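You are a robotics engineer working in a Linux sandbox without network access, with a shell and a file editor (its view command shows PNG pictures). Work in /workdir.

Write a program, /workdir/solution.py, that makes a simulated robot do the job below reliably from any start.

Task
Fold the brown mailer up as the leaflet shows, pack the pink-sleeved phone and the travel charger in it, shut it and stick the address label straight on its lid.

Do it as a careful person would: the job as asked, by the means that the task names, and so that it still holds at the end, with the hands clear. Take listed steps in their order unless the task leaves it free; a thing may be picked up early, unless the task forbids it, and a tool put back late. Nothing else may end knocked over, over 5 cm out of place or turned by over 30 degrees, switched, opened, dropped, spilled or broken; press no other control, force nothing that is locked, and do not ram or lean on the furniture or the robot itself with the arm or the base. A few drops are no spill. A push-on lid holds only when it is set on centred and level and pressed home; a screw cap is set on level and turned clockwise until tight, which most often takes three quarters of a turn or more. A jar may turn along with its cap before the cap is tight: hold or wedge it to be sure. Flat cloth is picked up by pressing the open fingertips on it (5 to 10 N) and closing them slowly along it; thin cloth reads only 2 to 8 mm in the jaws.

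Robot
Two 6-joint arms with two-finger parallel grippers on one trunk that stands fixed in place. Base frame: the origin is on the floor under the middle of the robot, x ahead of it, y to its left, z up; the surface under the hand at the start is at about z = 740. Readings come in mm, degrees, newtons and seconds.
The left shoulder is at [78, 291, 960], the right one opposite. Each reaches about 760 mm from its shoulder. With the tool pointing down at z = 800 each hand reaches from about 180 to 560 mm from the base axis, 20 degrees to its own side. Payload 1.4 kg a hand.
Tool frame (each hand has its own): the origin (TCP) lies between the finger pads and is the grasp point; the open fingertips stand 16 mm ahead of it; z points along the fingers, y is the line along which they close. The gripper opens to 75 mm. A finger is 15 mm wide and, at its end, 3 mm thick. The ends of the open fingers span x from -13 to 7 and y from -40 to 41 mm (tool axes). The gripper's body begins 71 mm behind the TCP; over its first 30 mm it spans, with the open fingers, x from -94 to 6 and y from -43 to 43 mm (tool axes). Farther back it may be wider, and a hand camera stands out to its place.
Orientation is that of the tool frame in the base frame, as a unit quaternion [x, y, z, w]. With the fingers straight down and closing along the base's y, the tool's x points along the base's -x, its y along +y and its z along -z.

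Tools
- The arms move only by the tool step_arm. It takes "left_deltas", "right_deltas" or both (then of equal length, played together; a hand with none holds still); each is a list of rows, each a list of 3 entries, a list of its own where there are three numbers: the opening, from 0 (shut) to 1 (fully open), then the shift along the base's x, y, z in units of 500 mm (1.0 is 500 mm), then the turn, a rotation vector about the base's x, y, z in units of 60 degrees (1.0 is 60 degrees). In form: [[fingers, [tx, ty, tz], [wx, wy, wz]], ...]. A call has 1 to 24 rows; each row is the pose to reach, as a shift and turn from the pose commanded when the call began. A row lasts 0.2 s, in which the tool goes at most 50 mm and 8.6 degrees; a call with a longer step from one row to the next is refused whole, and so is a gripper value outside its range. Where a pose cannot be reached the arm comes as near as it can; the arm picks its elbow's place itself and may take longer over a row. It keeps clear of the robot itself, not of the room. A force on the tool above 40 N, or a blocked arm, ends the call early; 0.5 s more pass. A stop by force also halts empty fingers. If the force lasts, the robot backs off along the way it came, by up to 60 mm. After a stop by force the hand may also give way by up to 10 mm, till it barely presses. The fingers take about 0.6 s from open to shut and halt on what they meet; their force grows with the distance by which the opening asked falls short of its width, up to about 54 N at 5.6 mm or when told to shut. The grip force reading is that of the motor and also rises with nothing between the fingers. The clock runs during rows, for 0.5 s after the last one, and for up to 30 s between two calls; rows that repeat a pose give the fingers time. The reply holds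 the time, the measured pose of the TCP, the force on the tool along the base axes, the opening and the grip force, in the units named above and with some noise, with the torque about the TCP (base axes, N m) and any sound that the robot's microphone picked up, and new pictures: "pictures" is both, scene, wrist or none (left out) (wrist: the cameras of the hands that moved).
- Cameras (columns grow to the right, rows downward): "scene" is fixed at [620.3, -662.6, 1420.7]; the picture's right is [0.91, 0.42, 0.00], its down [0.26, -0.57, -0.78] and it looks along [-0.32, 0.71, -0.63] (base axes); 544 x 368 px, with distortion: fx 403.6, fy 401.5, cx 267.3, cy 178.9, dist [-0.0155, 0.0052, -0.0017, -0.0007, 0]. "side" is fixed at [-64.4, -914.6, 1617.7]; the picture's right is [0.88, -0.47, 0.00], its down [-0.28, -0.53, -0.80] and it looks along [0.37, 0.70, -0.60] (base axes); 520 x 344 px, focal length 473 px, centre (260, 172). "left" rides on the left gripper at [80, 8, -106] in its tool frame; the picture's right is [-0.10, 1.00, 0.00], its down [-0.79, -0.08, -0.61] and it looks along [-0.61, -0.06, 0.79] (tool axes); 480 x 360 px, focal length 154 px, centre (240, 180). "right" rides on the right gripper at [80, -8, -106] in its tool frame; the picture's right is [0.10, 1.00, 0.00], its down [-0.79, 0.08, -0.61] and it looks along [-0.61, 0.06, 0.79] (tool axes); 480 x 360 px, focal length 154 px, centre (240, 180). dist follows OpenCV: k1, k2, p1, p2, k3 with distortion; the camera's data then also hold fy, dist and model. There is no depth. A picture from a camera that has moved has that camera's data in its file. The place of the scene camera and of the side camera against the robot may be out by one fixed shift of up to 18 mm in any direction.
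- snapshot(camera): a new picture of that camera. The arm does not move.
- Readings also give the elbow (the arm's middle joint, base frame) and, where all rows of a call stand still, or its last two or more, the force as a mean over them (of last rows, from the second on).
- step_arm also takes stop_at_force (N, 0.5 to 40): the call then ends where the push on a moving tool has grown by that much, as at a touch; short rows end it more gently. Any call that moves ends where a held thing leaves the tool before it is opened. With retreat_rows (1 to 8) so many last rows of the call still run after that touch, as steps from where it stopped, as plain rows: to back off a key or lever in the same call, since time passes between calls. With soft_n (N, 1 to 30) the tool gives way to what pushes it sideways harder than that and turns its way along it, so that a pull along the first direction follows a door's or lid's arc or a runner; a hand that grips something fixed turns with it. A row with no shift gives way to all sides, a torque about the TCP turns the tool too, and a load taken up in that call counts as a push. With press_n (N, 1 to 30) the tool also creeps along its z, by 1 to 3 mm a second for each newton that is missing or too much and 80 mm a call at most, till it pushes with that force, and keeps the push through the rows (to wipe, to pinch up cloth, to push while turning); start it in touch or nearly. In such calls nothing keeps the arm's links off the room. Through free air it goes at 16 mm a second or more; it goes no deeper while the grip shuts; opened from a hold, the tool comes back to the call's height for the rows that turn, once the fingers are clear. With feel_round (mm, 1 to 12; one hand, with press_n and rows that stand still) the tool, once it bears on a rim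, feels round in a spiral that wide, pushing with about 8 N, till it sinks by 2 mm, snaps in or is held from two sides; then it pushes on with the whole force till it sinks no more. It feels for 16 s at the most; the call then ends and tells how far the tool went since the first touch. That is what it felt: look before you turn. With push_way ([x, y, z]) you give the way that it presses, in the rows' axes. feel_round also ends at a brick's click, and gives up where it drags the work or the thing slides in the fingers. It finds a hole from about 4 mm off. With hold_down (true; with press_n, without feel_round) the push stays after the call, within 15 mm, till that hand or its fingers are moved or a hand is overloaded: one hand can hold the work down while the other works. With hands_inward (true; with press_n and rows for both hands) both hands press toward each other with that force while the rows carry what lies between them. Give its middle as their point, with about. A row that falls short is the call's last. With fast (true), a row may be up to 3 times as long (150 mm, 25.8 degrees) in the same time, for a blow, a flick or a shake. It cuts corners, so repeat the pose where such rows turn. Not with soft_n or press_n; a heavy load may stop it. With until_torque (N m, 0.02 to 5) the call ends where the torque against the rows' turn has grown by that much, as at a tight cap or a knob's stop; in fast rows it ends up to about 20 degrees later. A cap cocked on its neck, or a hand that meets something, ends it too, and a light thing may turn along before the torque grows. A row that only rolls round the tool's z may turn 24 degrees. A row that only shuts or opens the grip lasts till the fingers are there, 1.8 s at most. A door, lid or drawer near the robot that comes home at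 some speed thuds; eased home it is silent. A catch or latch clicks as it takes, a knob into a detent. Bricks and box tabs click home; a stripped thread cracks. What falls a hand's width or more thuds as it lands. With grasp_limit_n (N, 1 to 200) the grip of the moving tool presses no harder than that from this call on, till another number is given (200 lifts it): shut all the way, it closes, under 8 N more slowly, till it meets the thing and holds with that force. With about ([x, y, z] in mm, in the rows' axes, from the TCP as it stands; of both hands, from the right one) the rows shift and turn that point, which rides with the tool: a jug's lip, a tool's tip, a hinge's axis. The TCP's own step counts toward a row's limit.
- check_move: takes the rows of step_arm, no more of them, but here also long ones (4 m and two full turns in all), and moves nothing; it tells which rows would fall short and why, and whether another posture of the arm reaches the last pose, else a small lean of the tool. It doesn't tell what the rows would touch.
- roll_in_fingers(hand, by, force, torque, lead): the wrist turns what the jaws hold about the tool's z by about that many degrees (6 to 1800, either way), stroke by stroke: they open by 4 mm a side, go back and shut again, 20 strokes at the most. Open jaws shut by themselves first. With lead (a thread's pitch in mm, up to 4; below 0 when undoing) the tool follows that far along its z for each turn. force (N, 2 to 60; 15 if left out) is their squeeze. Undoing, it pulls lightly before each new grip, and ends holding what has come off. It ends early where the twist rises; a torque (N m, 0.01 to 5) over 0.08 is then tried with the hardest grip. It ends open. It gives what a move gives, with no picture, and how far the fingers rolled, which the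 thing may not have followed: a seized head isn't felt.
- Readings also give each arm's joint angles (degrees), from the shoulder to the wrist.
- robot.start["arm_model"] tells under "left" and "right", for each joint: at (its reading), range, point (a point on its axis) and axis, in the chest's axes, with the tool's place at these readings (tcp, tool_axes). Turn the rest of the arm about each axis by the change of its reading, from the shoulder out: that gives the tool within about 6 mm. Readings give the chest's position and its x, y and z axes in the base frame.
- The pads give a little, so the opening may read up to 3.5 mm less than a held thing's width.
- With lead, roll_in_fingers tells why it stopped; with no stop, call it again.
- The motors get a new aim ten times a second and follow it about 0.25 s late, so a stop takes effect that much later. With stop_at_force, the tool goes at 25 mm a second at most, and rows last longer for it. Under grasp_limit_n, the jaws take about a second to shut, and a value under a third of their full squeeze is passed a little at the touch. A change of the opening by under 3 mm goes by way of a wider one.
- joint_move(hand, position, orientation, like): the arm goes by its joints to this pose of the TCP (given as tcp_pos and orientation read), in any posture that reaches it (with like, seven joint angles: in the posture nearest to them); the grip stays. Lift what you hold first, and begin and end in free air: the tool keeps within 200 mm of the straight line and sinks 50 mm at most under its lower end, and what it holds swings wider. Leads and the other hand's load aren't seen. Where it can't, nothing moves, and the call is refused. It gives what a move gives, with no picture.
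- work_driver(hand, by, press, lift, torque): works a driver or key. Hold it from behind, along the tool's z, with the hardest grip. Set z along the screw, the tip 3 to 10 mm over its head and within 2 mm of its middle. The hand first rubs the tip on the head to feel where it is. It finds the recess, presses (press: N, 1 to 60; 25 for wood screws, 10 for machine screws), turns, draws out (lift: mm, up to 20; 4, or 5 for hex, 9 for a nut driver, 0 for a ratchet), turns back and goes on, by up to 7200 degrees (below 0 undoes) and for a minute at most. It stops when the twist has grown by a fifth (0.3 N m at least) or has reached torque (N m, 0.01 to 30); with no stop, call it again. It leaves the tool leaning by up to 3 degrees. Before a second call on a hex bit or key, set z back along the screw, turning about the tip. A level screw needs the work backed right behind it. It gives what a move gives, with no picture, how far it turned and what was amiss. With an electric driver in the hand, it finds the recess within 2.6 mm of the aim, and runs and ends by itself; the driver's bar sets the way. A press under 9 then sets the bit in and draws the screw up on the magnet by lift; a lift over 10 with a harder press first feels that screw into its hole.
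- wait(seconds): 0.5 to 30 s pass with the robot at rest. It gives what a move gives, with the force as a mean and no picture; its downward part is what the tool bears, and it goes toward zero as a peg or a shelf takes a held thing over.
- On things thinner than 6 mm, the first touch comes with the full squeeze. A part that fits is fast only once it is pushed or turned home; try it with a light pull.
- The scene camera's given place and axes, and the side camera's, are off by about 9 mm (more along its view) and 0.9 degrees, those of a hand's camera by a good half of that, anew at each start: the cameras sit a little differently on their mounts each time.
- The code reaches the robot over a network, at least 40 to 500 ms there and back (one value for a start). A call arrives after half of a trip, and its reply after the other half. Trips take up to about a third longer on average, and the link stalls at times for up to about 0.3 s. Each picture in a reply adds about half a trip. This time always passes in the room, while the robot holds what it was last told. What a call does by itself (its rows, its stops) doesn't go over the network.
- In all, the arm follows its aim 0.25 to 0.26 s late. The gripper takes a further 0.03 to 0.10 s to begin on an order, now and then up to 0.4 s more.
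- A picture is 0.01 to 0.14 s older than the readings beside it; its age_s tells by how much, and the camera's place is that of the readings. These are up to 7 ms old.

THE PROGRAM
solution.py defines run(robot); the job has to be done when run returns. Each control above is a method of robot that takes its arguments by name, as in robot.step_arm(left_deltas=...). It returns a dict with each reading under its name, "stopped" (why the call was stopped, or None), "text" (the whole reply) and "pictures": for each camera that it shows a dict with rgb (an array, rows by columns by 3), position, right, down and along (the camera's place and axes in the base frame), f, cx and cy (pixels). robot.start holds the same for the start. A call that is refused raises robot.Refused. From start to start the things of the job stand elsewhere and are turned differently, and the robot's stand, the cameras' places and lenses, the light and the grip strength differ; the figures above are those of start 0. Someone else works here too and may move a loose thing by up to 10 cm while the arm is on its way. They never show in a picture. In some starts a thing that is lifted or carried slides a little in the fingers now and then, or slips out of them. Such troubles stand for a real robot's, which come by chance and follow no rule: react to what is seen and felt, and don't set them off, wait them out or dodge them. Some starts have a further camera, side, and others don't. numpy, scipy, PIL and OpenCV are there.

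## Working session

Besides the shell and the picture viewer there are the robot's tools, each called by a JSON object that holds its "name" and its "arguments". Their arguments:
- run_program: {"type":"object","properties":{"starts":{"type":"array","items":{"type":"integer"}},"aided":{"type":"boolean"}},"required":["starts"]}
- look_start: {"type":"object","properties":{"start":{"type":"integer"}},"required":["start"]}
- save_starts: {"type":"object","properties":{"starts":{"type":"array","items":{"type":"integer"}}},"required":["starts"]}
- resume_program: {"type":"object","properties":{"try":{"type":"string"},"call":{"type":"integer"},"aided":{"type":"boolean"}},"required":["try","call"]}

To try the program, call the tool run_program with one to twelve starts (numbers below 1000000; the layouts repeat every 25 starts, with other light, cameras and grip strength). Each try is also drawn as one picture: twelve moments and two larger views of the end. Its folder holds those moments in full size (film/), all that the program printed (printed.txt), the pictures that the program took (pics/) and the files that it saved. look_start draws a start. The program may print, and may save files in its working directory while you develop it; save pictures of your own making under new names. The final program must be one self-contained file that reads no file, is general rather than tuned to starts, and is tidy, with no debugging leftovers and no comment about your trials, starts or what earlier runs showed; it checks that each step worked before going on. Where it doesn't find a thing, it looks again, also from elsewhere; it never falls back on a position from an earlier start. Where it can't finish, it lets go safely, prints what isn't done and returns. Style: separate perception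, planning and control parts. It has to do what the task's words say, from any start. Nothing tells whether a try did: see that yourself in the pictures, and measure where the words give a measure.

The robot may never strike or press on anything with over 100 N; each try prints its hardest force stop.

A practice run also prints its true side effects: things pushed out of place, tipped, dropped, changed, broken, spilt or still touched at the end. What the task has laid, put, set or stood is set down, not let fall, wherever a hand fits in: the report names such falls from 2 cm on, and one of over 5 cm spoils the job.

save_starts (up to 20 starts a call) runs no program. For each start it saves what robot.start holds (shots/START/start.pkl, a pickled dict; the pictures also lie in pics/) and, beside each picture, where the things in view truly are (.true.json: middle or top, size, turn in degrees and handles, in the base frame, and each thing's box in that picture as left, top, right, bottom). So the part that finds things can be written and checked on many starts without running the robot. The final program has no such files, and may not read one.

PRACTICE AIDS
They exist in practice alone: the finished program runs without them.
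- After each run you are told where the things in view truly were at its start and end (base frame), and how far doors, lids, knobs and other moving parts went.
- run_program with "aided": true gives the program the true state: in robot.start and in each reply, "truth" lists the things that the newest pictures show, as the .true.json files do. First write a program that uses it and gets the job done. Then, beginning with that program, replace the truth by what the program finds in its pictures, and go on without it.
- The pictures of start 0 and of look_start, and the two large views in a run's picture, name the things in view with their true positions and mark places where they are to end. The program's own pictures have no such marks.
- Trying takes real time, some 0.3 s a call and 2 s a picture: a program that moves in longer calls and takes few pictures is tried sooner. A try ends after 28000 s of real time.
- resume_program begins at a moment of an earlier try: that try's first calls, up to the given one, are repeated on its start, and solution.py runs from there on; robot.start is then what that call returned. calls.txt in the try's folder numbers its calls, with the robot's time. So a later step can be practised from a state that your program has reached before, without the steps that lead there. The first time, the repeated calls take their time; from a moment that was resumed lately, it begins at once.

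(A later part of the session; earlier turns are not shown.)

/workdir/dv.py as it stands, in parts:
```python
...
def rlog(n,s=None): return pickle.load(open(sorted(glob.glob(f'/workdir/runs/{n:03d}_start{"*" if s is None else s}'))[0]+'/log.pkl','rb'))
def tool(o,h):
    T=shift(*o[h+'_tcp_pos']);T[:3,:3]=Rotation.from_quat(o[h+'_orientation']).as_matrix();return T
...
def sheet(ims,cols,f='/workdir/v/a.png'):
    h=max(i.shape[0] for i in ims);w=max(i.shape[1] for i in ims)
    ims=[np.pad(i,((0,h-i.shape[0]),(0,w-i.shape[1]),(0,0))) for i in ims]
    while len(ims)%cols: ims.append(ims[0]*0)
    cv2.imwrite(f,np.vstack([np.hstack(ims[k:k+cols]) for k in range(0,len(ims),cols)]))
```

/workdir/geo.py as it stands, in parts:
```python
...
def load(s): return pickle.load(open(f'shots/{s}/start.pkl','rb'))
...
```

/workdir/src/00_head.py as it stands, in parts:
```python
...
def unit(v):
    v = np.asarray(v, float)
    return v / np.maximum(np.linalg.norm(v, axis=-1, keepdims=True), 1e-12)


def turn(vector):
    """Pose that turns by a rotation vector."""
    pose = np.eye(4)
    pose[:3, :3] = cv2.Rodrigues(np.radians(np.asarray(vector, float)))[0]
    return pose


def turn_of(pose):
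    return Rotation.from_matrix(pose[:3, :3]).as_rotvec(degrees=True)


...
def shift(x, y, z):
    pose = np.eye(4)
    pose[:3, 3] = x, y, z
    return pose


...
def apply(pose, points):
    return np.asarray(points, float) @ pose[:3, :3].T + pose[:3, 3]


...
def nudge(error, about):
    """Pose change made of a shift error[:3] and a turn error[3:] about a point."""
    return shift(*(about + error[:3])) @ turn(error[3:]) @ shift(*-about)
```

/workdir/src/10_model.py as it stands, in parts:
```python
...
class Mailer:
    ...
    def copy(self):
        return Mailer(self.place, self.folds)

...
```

```bash
cd /workdir; cat > t2.py <<'E'
from dv import *
from scipy.optimize import least_squares
cal=pickle.load(open('cal.pkl','rb'))
J=[0,1,3,4,5,6]
class K:
    def __init__(s,o,h):
        m=o['arm_model'][h];s.at=np.array(m['at'])[J];s.pt=np.array(m['point'])[J];s.ax=unit(np.array(m['axis'])[J])
        s.T=shift(*m['tcp']);s.T[:3,:3]=Rotation.from_matrix(np.array(m['tool_axes']).T).as_matrix()
        s.C=shift(*o['chest position']);s.C[:3,:3]=Rotation.from_matrix(np.array(o['chest axes']).T).as_matrix()
    def fk(s,q):
        A=s.C.copy();pts=[];axs=[]
        for k in range(6):
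            pts.append(apply(A,s.pt[k]));axs.append(A[:3,:3]@s.ax[k])
            A=A@shift(*s.pt[k])@turn(s.ax[k]*(q[k]-s.at[k]))@shift(*-s.pt[k])
        return A@s.T,np.array(pts),np.array(axs)
if __name__=='__main__':
 for s in cal:
  st=rlog(11,s)[0]['o']
  for h in HANDS:
    k=K(st,h);rs=[r for r in cal[s] if r['h']==h and r['n']>70 and r['share']>0.8 and r['doubt'][:3].max()<2]
    Q=np.array([np.array(r['o'][h+'_joint angles'])[J] for r in rs]);Ts=[tool(r['o'],h) for r in rs]
    d=np.array([np.r_[(inv(T)@k.fk(q)[0])[:3,3],turn_of(inv(T)@k.fk(q)[0])] for T,q in zip(Ts,Q)])
    print(s,h,len(rs),'fk-read',d.mean(0),d.std(0).round(2), 'mount',(inv(Ts[0])@rs[0]['P0'])[:3,3],np.std([(inv(T)@r['P0'])[:3,3] for T,r in zip(Ts,rs)],0))
    def grav(q):
        T,p,a=k.fk(q);m=[(p[2]+p[1])/2,(p[3]+p[2])/2,p[4],apply(T,(0,0,-80))];w=[1.0,1.0,0.5,0.8];own=[1,2,3,5]
        return np.array([sum(np.cross(m[i]-p[j],(0,0,-w[i]*9.81))@a[j]/1000 for i in range(4) if own[i]>=j) for j in range(6)])
    G=np.array([grav(q) for q in Q])
    for mode in range(3):
        def res(x,full=False):
            out=[]
            for q,T,r,g in zip(Q,Ts,rs,G):
                dq=x[:6]+(mode>0)*x[12:18]*g
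                Tt=(nudge(x[18:24],k.pt[0]+[0,0,960]) if mode>1 else np.eye(4))@k.fk(q+dq)[0]@inv(k.fk(q)[0])@T
                P=Tt@inv(T)@r['P0']@nudge(x[6:12],np.zeros(3))
                D=r['pose']@inv(P);out.append(np.r_[apply(D,T[:3,3])-T[:3,3],turn_of(D)])
            out=np.array(out)
            return out if full else np.r_[(out*[1,1,1,3,3,3]).ravel(),x/np.r_[[2]*6,[5]*3,[.6]*3,[2]*6,[3]*3,[.5]*3]]
        f=least_squares(res,np.zeros(24));R=res(f.x,True)
        print('  ',mode,'rms',np.sqrt((R**2).mean(0)).round(2).tolist(),'q',f.x[:6],'m',f.x[6:12],'sag',f.x[12:18].round(2).tolist() if mode else '',f.x[18:] if mode>1 else '')
E
python3 t2.py
```

```text
2 left 29 fk-read [-0.  -0.   0.1 -0.  -0.  -0. ] [0.3 0.2 0.2 0.1 0.1 0.1] mount [  79.3    7.2 -107. ] [0.5 0.3 0.3]
   0 rms [1.25, 1.05, 0.98, 0.32, 0.38, 0.26] q [-1.1  0.4  0.1  0.1 -2.4 -0.2] m [-2.5  0.1 -5.4 -0.4 -0.4 -0.2] sag  
   1 rms [1.0, 1.15, 1.0, 0.22, 0.27, 0.27] q [-1.1 -0.5 -0.4  0.2 -2.4 -0.2] m [-2.3 -1.6 -4.1 -0.2 -0.5 -0.3] sag [-0.0, 0.06, 0.1, 0.65, 1.44, -0.85] 
   2 rms [0.71, 0.8, 0.53, 0.2, 0.22, 0.23] q [-0.5 -0.6 -0.3  0.3 -2.9  0.4] m [-2.9 -2.3 -3.5 -0.2 -0.4 -0.2] sag [0.0, 0.05, 0.04, 0.73, 1.51, -1.26] [ 3.   4.5 -0.3  0.5 -0.2  0. ]
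2 right 29 fk-read [-0.1  0.   0.   0.  -0.  -0. ] [0.3 0.2 0.2 0.1 0.1 0.1] mount [  79.4   -7.7 -106.3] [0.2 0.2 0.2]
   0 rms [1.15, 1.39, 1.0, 0.25, 0.44, 0.31] q [ 0.2  0.2  0.3 -0.4  0.6 -0.7] m [-4.8  3.1 -5.6  0.1 -0.3 -0.1] sag  
   1 rms [1.13, 1.32, 0.94, 0.22, 0.31, 0.3] q [ 0.2 -0.2  0.1 -0.1  0.7 -0.7] m [-4.7  1.5 -4.   0.2 -0.1  0. ] sag [-0.0, 0.01, -0.01, 0.7, 0.59, 1.01] 
   2 rms [0.99, 1.02, 0.64, 0.21, 0.3, 0.26] q [ 0.1  0.1  0.2 -0.8  0.2 -0.8] m [-4.9  0.5 -4.1  0.3 -0.1  0. ] sag [0.0, 0.01, 0.18, 0.55, 1.25, 0.76] [ 2.   1.6  2.7 -0.2 -0.7  0. ]
5 left 30 fk-read [ 0.2  0.1  0.   0.   0.  -0. ] [0.2 0.2 0.3 0.1 0.1 0.1] mount [  78.5    8.3 -106.5] [0.3 0.6 0.3]
   0 rms [3.08, 3.45, 2.72, 0.24, 0.42, 0.26] q [-0.6  2.4 -3.1  4.8  1.   1.6] m [ 4.8  1.5 -2.1  0.9  0.1 -0.3] sag  
   1 rms [2.01, 3.21, 1.85, 0.4, 0.43, 0.21] q [-0.7  4.4 -4.1  5.   1.2  1.4] m [ 3.8  1.5 -1.8  0.5 -0.  -0.3] sag [0.0, -0.22, 0.16, 0.78, -1.64, -1.19] 
   2 rms [0.62, 0.88, 0.71, 0.12, 0.19, 0.16] q [ 0.1  0.6 -0.1  4.   0.5  2.3] m [ 2.6 -0.5 -4.4  0.4  0.1 -0.3] sag [0.0, -0.01, 0.06, 0.53, 0.49, -0.58] [17.3  0.6 -1.6  0.6 -0.6 -0. ]
5 right 28 fk-read [ 0.   0.2  0.1 -0.   0.  -0. ] [0.3 0.3 0.2 0.1 0.1 0.1] mount [  79.5   -7.6 -106.4] [0.2 0.2 0.2]
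   0 rms [5.17, 4.26, 6.1, 0.67, 1.19, 0.28] q [-0.7  2.9 -3.3  3.2  0.4  1.1] m [ 1.5  4.3 -3.4  0.5 -0.3 -0.3] sag  
   1 rms [4.95, 3.87, 6.03, 0.69, 1.13, 0.3] q [-0.7  1.5 -0.5  4.   0.6  1. ] m [ 1.6  0.5  0.4  0.  -0.2 -0.2] sag [-0.0, 0.13, -0.81, 2.15, -1.52, 2.64] 
   2 rms [4.85, 3.38, 5.77, 0.67, 1.11, 0.25] q [-0.2 -3.6  2.   5.7  0.1  1.6] m [ 2.1  0.3 -1.   0.  -0.3 -0.2] sag [0.0, 0.39, -1.14, 2.24, -0.81, 2.38] [  9.7   1.  -16.6  -0.3  -0.5  -0. ]
17 left 27 fk-read [ 0.1 -0.1  0.2  0.  -0.  -0. ] [0.2 0.2 0.2 0.1 0.1 0.1] mount [  79.1    8.9 -106.8] [0.5 0.3 0.3]
   0 rms [4.03, 3.4, 4.02, 0.56, 0.45, 0.39] q [ 1.5 -3.1  5.9 -8.6 -0.1  0.3] m [-2.   1.  -1.5 -0.7  0.9  1. ] sag  
   1 rms [2.43, 3.26, 1.86, 0.62, 0.66, 0.36] q [ 1.7 -7.6  6.8 -8.2  0.   0.5] m [-0.6 -2.6  0.5 -0.1  0.8  0.8] sag [0.0, 0.48, -0.21, 0.35, 3.05, -0.76] 
   2 rms [0.8, 0.94, 0.58, 0.22, 0.23, 0.32] q [ 0.6 -2.6  1.6 -6.6 -0.1 -0.6] m [ 1.3 -4.3  5.9 -0.1  0.4  0.3] sag [-0.0, 0.17, -0.03, 0.71, 1.66, -1.74] [-21.6   0.7   1.9   0.4  -0.2  -0. ]
17 right 28 fk-read [ 0.1 -0.1  0.2  0.   0.  -0. ] [0.3 0.3 0.2 0.1 0.1 0.1] mount [  79.4   -8.1 -106. ] [0.2 0.2 0.2]
   0 rms [1.26, 1.27, 1.71, 0.39, 0.39, 0.56] q [-0.6  0.3  0.7  0.2 -0.9  2.9] m [-3.1  0.6 -8.2 -0.4  0.1  0.5] sag  
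   1 rms [1.11, 1.3, 1.58, 0.36, 0.29, 0.51] q [-0.6 -1.   0.8  0.3 -0.8  2.9] m [-3.2 -1.8 -6.  -0.2  0.2  0.6] sag [-0.0, 0.09, -0.03, 0.87, 0.89, 1.89] 
   2 rms [0.97, 1.0, 0.72, 0.32, 0.24, 0.38] q [-0.5  0.1 -0.4  0.2 -1.7  3.3] m [-3.5 -1.4 -6.3  0.   0.3  0.7] sag [-0.0, 0.04, 0.21, 0.62, 1.37, 0.59] [ 1.  -1.9 -0.3 -0.4 -1.2 -0. ]
```

```bash
cd /workdir; cat > t3.py <<'E'
from t2 import *
def ik(k,T,q):
    q=q.copy()
    for i in range(30):
        A,p,a=k.fk(q);e=np.r_[T[:3,3]-A[:3,3],turn_of(T@inv(A))]
        Jm=np.vstack([np.cross(a,A[:3,3]-p).T*np.pi/180,a.T]);q+=np.linalg.solve(Jm,e)
        if abs(e).max()<1e-3:break
    return q
def grav(k,q):
    T,p,a=k.fk(q);m=[(p[2]+p[1])/2,(p[3]+p[2])/2,p[4],apply(T,(0,0,-80))];w=[1.0,1.0,0.5,0.8];own=[1,2,3,5]
    return np.array([sum(np.cross(m[i]-p[j],(0,0,-w[i]*9.81))@a[j]/1000 for i in range(4) if own[i]>=j) for j in range(6)])
if __name__=='__main__':
 for s in (2,5,17):
  L=rlog(11,s);st=L[0]['o']
  for h in HANDS:
    k=K(st,h);E=[];G=[];S=[];prev=None
    for l in L:
        o=l['o']
        if l['tag']!=h or h+'_tcp_pos' not in o: continue
        T=shift(*l['cmd'][h][0]);T[:3,:3]=l['cmd'][h][1];q=ik(k,tool(o,h),np.array(o[h+'_joint angles'])[J]);qc=ik(k,T,q)
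        if prev is not None:
            Tb=prev@nudge(np.zeros(6),np.zeros(3));Tb=T.copy();Tb[:3,3]+=0.08*(prev[:3,3]-T[:3,3]);Tb[:3,:3]=(turn(0.08*turn_of(prev@inv(T)))@T)[:3,:3]
            E.append(q-qc);G.append(grav(k,q));S.append(qc-ik(k,Tb,qc))
        prev=T
    E,G,S=map(np.array,(E,G,S));print(s,h,len(E),'mean',E.mean(0).round(2).tolist(),'sd',E.std(0).round(2).tolist())
    o=[]
    for j in range(6):
        A=np.c_[G[:,j],np.clip(S[:,j]/0.3,-1,1),np.ones(len(E))];c=np.linalg.lstsq(A[:,:2],E[:,j],rcond=None)[0];o.append('%.2f %.2f (%.2f)'%(*c,np.std(E[:,j]-A[:,:2]@c)))
    print('    ',' | '.join(o))
 print(G.mean(0),G.std(0))
 print(np.c_[E[:,1],S[:,1],G[:,1],E[:,3],S[:,3],G[:,3],E[:,0],S[:,0]].round(2).tolist()[:16])
E
python3 t3.py
```

```text
2 left 29 mean [0.01, -0.14, 0.16, -0.13, -0.02, -0.04] sd [0.2, 0.66, 0.91, 0.73, 0.31, 0.38]
     0.00 -0.15 (0.13) | 0.00 -0.52 (0.46) | 0.01 -0.49 (0.78) | 0.22 -0.38 (0.61) | -0.05 -0.30 (0.15) | -0.27 -0.28 (0.25)
2 right 29 mean [-0.03, -12.01, 24.19, -12.06, -0.07, 0.1] sd [0.2, 63.43, 126.61, 63.34, 0.32, 0.38]
     0.00 -0.16 (0.13) | -2.04 13.62 (60.91) | 5.18 20.64 (124.86) | 22.43 17.73 (61.00) | -0.17 -0.29 (0.19) | -0.42 -0.31 (0.26)
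5 left 29 mean [0.01, -0.01, -0.0, 0.07, -0.07, -0.1] sd [0.24, 0.46, 0.43, 0.39, 0.43, 0.32]
     0.00 -0.22 (0.10) | 0.02 -0.47 (0.19) | -0.03 -0.42 (0.19) | 0.19 -0.27 (0.24) | 0.24 -0.38 (0.18) | 0.21 -0.30 (0.16)
5 right 29 mean [-0.02, 0.18, -0.37, 0.19, -0.04, -0.03] sd [0.18, 0.88, 1.91, 0.96, 0.32, 0.35]
     0.00 -0.15 (0.12) | 0.01 -0.44 (0.78) | -0.07 -0.34 (1.88) | 0.63 -0.25 (0.84) | -0.03 -0.29 (0.18) | 0.46 -0.31 (0.17)
17 left 29 mean [0.06, -0.01, -0.06, -0.01, 0.12, 0.03] sd [0.29, 0.38, 0.45, 0.39, 0.38, 0.4]
     0.00 -0.24 (0.18) | 0.02 -0.38 (0.19) | -0.04 -0.34 (0.32) | -0.02 -0.21 (0.32) | 0.47 -0.29 (0.18) | -0.51 -0.31 (0.24)
17 right 29 mean [0.02, -0.12, 0.24, 0.02, -0.04, 0.01] sd [0.21, 0.52, 0.6, 0.4, 0.24, 0.32]
     0.00 -0.18 (0.14) | -0.01 -0.46 (0.27) | 0.06 -0.43 (0.43) | -0.04 -0.27 (0.30) | -0.16 -0.23 (0.14) | -0.16 -0.32 (0.13)
[ 0.   9.1  4.4  0.3  0.  -0. ] [0.  1.2 0.3 0.4 0.2 0.1]
[[0.45, -0.53, 8.38, 0.31, -4.98, 1.14, 0.04, -0.76], [-0.28, 0.89, 8.68, 0.16, 3.26, -0.08, 0.01, 1.18], [0.25, 0.02, 9.05, 0.55, -3.24, 0.71, -0.23, 0.52], [-0.66, 2.13, 10.11, -0.34, 3.53, -0.7, -0.19, 0.6], [0.54, -3.66, 8.09, 0.62, -5.54, 0.26, 0.05, -0.93], [-0.85, 0.89, 9.11, 0.33, -2.31, 0.83, -0.26, 0.53], [-0.34, 0.78, 10.11, 0.25, 2.71, 0.34, 0.24, -0.06], [0.17, 0.13, 9.93, -0.15, -0.89, 0.47, 0.04, -1.3], [0.17, -1.82, 6.62, 0.32, -2.35, 0.8, -0.21, 0.87], [-0.69, 2.96, 10.07, -0.09, 3.51, 0.66, -0.29, 0.78], [0.06, -1.63, 6.51, -0.92, 1.77, 0.14, 0.16, -1.5], [-0.95, 4.87, 10.43, -0.08, 4.89, 0.01, -0.07, 0.79], [0.34, -0.94, 9.35, 0.06, -0.69, 0.11, 0.47, -0.23], [-0.34, 3.32, 11.63, 0.13, -0.47, 0.25, 0.2, -0.62], [0.44, -2.33, 7.5, -0.1, -2.29, 0.72, -0.0, 0.1], [-0.57, 2.23, 9.49, -0.44, 4.04, 0.43, 0.09, -0.01]]
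```

```bash
cd /workdir; cat > t4.py <<'E'
from dv import *
ims=[]
for s in (2,5,17):
  for h in HANDS:
    ps=[l['o']['pictures'][h] for l in rlog(11,s) if l['tag']==h and h in l['o'].get('pictures',{})]
    I=np.median([p['rgb'] for p in ps],0).astype(np.uint8)
    ims.append(cv2.resize((255*(I[130:240,160:320,::-1]/255.)**.6).astype(np.uint8),None,fx=3.5,fy=3.5,interpolation=cv2.INTER_CUBIC))
print({k:v for k,v in ps[0].items() if k!='rgb'})
o=[l['o'] for l in rlog(11,17) if l['tag']=='right'][3];print({k:v for k,v in o.items() if k not in('pictures','truth','text')})
sheet(ims,2)
E
python3 t4.py
```

```text
{'position': array([194.9,  80.4, 899.9]), 'right': array([-0.6,  0.8, -0.1]), 'down': array([0.4, 0.4, 0.8]), 'along': array([ 0.7,  0.5, -0.6]), 'f': 153.6, 'cx': 240.0, 'cy': 180.0, 'age_s': 0.118}
{'stopped': None, 't': 91.8, 'left_tcp_pos': [301.9, 330.4, 997.9], 'left_orientation': [0.169, 0.986, 0.002, -0.003], 'left_force': [-0.2, 0.4, -1.2], 'left_wrist_torque': [0.03, -0.04, 0.01], 'left_finger_gap': 75.3, 'left_grip_force': 0.0, 'left_joint angles': [-2.9, 2.8, 0.0, 97.7, 79.7, 90.4, -22.5], 'left_elbow': [93.0, 302.5, 1226.1], 'right_tcp_pos': [300.6, 126.3, 820.6], 'right_orientation': [-0.512, 0.816, 0.144, 0.228], 'right_force': [2.1, 2.0, -0.7], 'right_wrist_torque': [-0.02, -0.01, 0.0], 'right_finger_gap': 75.4, 'right_grip_force': 0.0, 'right_joint angles': [60.1, 37.5, 0.0, 94.9, 16.4, 87.8, -3.5], 'right_elbow': [148.8, -143.1, 1169.1], "right joints allow a turn about the tool's z of": [120.0, -110.0], 'chest position': [0.0, -0.2, 959.8], 'chest axes': [[1.0, 0.0, 0.0], [0.0, 1.0, 0.0], [0.0, 0.0, 1.0]]}
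```

View /workdir/v/a.png

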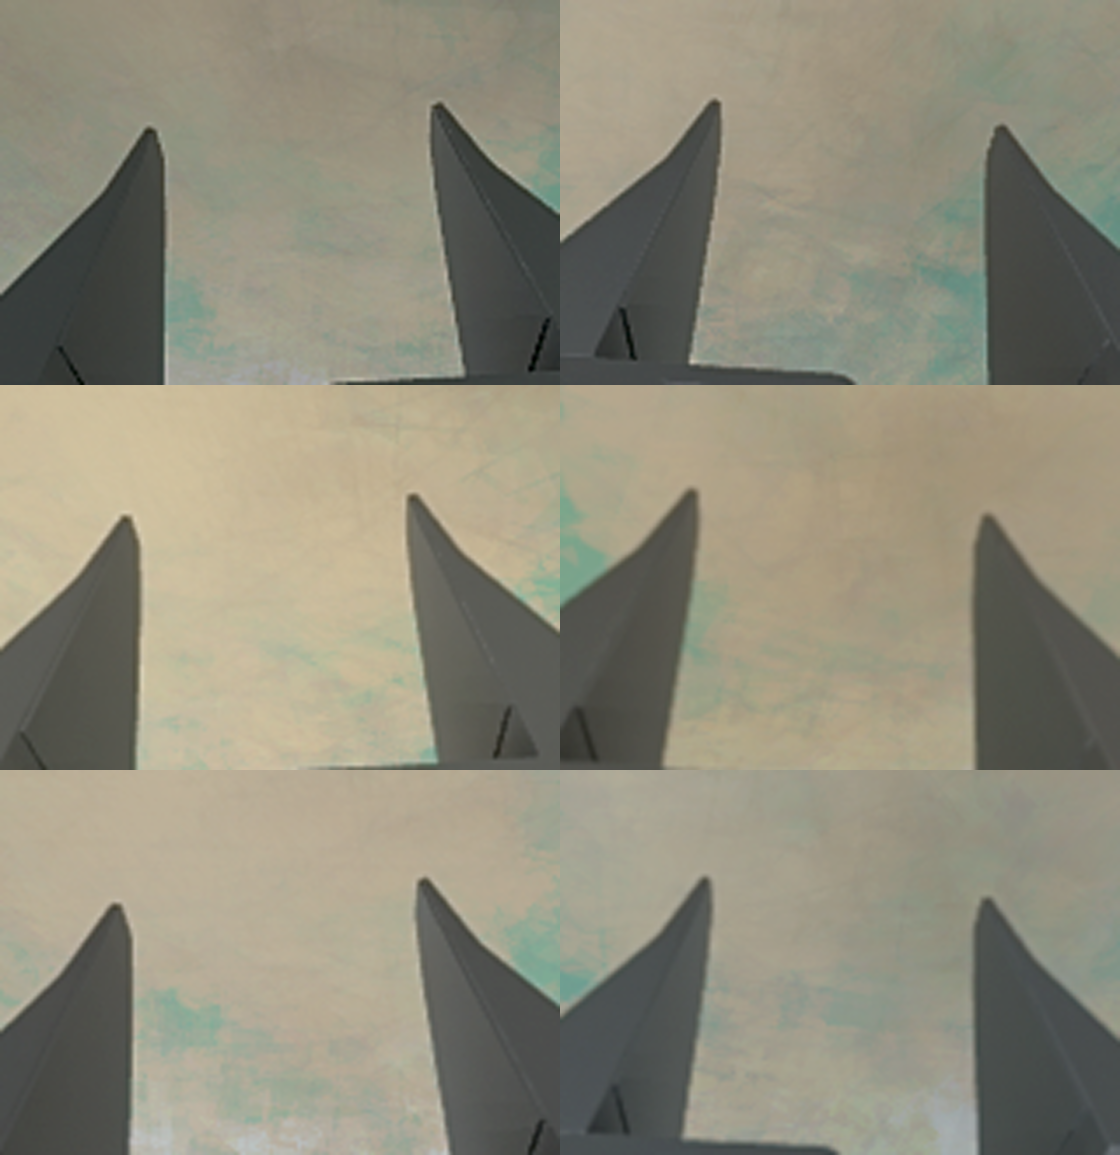

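```bash
cd /workdir; cat > t5.py <<'E'
from t3 import *
def tips(rgbs):
    grey=np.median([r[120:200,170:310].mean(-1) for r in rgbs],0).astype(np.float32)
    big=cv2.resize(grey,None,fx=6,fy=6,interpolation=cv2.INTER_CUBIC)
    dark=big<(np.percentile(grey[55:],8)+np.median(grey[:25]))/2
    n,lab=cv2.connectedComponents(dark.astype(np.uint8));out=[]
    for half in (lab[-1,:420],lab[-1,420:]):
        r,c=np.nonzero(lab==np.bincount(half[half>0]).argmax());top=r<r.min()+9
        out.append(((c[top].mean()+.5)/6-.5+170,r.min()/6-.5+120))
    return np.array(out)
data=[]
for s in cal:
  L=rlog(11,s);st=L[0]['o']
  for h in HANDS:
    k=K(st,h);rs=[r for r in cal[s] if r['h']==h and r['n']>70 and r['share']>0.8 and r['doubt'][:3].max()<2]
    ps=[l['o']['pictures'][h] for l in L if l['tag']==h and h in l['o'].get('pictures',{})]
    tp=tips([p['rgb'] for p in ps]);print(s,h,tp.ravel(),tips([p['rgb'] for p in ps[:6]]).ravel(),np.mean([r['o'][h+'_finger_gap'] for r in rs]))
    for r in rs: r['q']=np.array(r['o'][h+'_joint angles'])[J];r['T']=tool(r['o'],h);r['g']=grav(k,r['q']);r['f']=k.fk(r['q'])[0]
    ms=np.array([inv(r['T'])@r['P0'] for r in rs]);m=ms.mean(0);print('   mount',m[:3,3],turn_of(m).round(2).tolist())
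    data.append((s,h,k,rs,tp,m))
def pix(P,pts,f):
    l=apply(inv(P),pts);return l[:,:2]/l[:,2:]*f+[239.5,179.5]
def res1(d,x,sag,f,z,full=False):
    s,h,k,rs,tp,m=d;out=[]
    for r in rs:
        Tt=nudge(x[12:18],k.pt[0]+[0,0,960])@k.fk(r['q']+x[:6]+sag*r['g'])[0]@inv(r['f'])@r['T']
        P=Tt@inv(r['T'])@r['P0']@nudge(x[6:12],np.zeros(3))
        D=r['pose']@inv(P);out.append(np.r_[apply(D,r['T'][:3,3])-r['T'][:3,3],turn_of(D)])
    out=np.array(out)
    return out if full else np.r_[(out*[1.3,1.3,1.3,4,4,4]).ravel(),x/np.r_[[3]*6,[4]*3,[.5]*3,[15]*3,[.4]*3]]
sag=np.array([0,0.05,0.05,0.65,1.3,0])
for d in data:
    f=least_squares(lambda x:res1(d,x,sag,0,0),np.zeros(18),loss='cauchy',f_scale=2);R=res1(d,f.x,sag,0,0,True)
    s,h,k,rs,tp,m=d;P=m@nudge(f.x[6:12],np.zeros(3));rays=np.c_[(tp-[239.5,179.5])/153.6,[1,1]]@P[:3,:3].T
    print(s,h,'med',np.median(abs(R),0).round(2).tolist(),'max',abs(R).max(0),'q',f.x[:6],'m',f.x[6:12],'b',f.x[12:],'tips@z16',(P[:3,3]+rays*(16-P[2,3])/rays[:,2:])[:,:2].ravel())
E
python3 t5.py
```

```text
2 left [202.3 165.8 284.9 158.7] [202.3 165.8 284.9 158.8] 75.0
   mount [  79.7    6.9 -106.8] [-28.46, -31.38, 91.76]
2 right [203.6 158.  285.7 165. ] [203.7 157.8 285.6 164.7] 74.9
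   mount [  79.5   -7.4 -106.2] [-30.57, -27.74, 81.1]
5 left [195.5 166.8 277.7 160.5] [195.5 166.8 277.7 160.5] 75.09999999999998
   mount [  78.4    7.8 -106.7] [-28.37, -31.29, 91.79]
5 right [197.  159.2 281.8 166.2] [197.  159.2 281.8 166. ] 75.0
   mount [  79.8   -7.8 -106.5] [-30.61, -27.68, 81.15]
17 left [192.5 167.7 280.9 160.2] [192.6 167.5 280.8 160.2] 75.29999999999998
   mount [  79.1    8.5 -106.8] [-28.44, -31.4, 91.74]
17 right [200.8 160.2 281.6 165.8] [200.8 160.2 281.3 165.3] 75.4
   mount [  79.6   -8.1 -106.3] [-30.55, -27.7, 81.09]
2 left med [0.39, 0.55, 0.32, 0.16, 0.15, 0.23] max [2.3 1.8 1.2 0.7 0.7 0.5] q [-0.5 -0.6 -0.3  0.4 -2.9  0.5] m [-3.  -2.1 -3.6 -0.3 -0.3 -0.1] b [ 3.5  5.1 -0.5  0.5 -0.2  0. ] tips@z16 [  7.2 -40.    7.6  38.4]
2 right med [0.44, 0.74, 0.45, 0.16, 0.19, 0.18] max [3.  2.  1.5 0.5 0.9 0.6] q [ 0.1 -0.4  0.8 -0.6  0.2 -0.8] m [-4.6  1.1 -4.5  0.3 -0.1  0. ] b [ 2.9  1.8  0.8 -0.2 -0.7  0. ] tips@z16 [  6.5 -39.    6.4  39.5]
5 left med [0.52, 0.59, 0.43, 0.1, 0.14, 0.14] max [1.3 2.  1.9 0.3 0.5 0.3] q [0.2 0.1 0.2 4.1 0.5 2.5] m [ 2.7 -1.1 -4.5  0.5  0.  -0.2] b [19.2  0.9 -2.8  0.4 -0.8 -0. ] tips@z16 [  6.4 -39.3   6.   39.3]
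5 right med [0.94, 0.88, 0.38, 0.13, 0.09, 0.16] max [19.1 13.8 19.4  2.4  3.7  0.4] q [ 0.  -0.7 -0.1  2.4  0.1  1.8] m [ 0.1 -0.2  0.4  0.8 -0.2 -0.1] b [ 9.8  1.2 -2.8 -0.4 -0.5 -0. ] tips@z16 [  7.6 -39.6   7.8  38.7]
17 left med [0.39, 0.65, 0.34, 0.1, 0.11, 0.25] max [2.  2.8 1.5 0.5 0.5 0.6] q [ 0.4 -1.   0.8 -6.9  0.  -0.7] m [ 1.5 -5.1  6.9 -0.2  0.4  0.2] b [-24.7   0.4   6.2   0.5  -0.1  -0. ] tips@z16 [  7.3 -38.    7.2  39.6]
17 right med [0.68, 0.66, 0.4, 0.26, 0.15, 0.31] max [2.7 2.3 2.2 0.7 0.6 0.9] q [-0.4  0.3  0.1  0.3 -1.8  3.4] m [-3.5 -0.7 -7.2  0.   0.3  0.6] b [ 1.3 -2.2 -1.8 -0.2 -1.3 -0. ] tips@z16 [  6.1 -40.6   6.5  38.1]
```

```bash
cd /workdir; cat > t6.py <<'E'
from t3 import *
for n in (5,6,7,8,9,10):
  try: L=rlog(n)
  except Exception as e: continue
  st=L[0]['o']
  for h in HANDS:
    k=K(st,h);E=[];TA=[]
    for l in L:
        o=l['o']
        if h+'_tcp_pos' not in o or o['stopped'] or 'reach' in o['text']: continue
        T=shift(*l['cmd'][h][0]);T[:3,:3]=l['cmd'][h][1];q=ik(k,tool(o,h),np.array(o[h+'_joint angles'])[J]);qc=ik(k,T,q)
        A,p,a=k.fk(q);tau=np.cross(a,A[:3,3]-p)@np.array(o[h+'_force'])/1000+a@np.array(o[h+'_wrist_torque'])
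        if np.linalg.norm(o[h+'_force'])>4: E.append(q-qc);TA.append(tau)
    if len(E)<4: continue
    E,TA=np.array(E),np.array(TA);o=[]
    for j in range(6):
        c=np.median((E[:,j]/TA[:,j])[abs(TA[:,j])>=np.median(abs(TA[:,j]))]);o.append('%.2f (%.2f of %.1f)'%(c,np.median(abs(E[:,j]-c*TA[:,j])),np.median(abs(E[:,j]))))
    print(n,h,len(E),' | '.join(o))
E
python3 t6.py
```

```text
6 left 11 0.07 (0.02 of 0.0) | 0.69 (0.12 of 3.2) | 0.52 (0.09 of 0.8) | 5.67 (0.95 of 3.8) | 1.28 (0.10 of 0.2) | -6.11 (0.06 of 0.2)
7 left 7 0.77 (0.15 of 1.6) | 0.58 (0.44 of 0.6) | 0.58 (0.15 of 0.3) | 3.32 (0.29 of 1.0) | 3.45 (0.50 of 2.3) | 3.82 (0.18 of 0.9)
7 right 19 0.02 (0.02 of 0.0) | 0.75 (0.18 of 4.2) | 0.36 (0.07 of 0.6) | 4.99 (0.65 of 4.4) | -1.51 (0.21 of 0.2) | 4.77 (0.17 of 0.3)
8 left 11 0.84 (0.25 of 1.9) | 0.96 (0.38 of 0.5) | 0.64 (0.13 of 0.4) | 3.88 (0.49 of 1.3) | 4.40 (0.64 of 2.3) | 2.65 (0.31 of 0.3)
8 right 10 -0.03 (0.06 of 0.1) | 0.79 (0.13 of 5.0) | 0.59 (0.08 of 0.9) | 4.96 (0.40 of 5.7) | 4.54 (0.15 of 0.6) | -5.68 (0.29 of 0.5)
10 right 18 0.66 (0.10 of 1.3) | 0.73 (0.15 of 5.4) | 0.87 (0.20 of 1.1) | 5.07 (0.50 of 7.0) | 3.65 (0.46 of 2.6) | 4.13 (0.10 of 1.1)
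```

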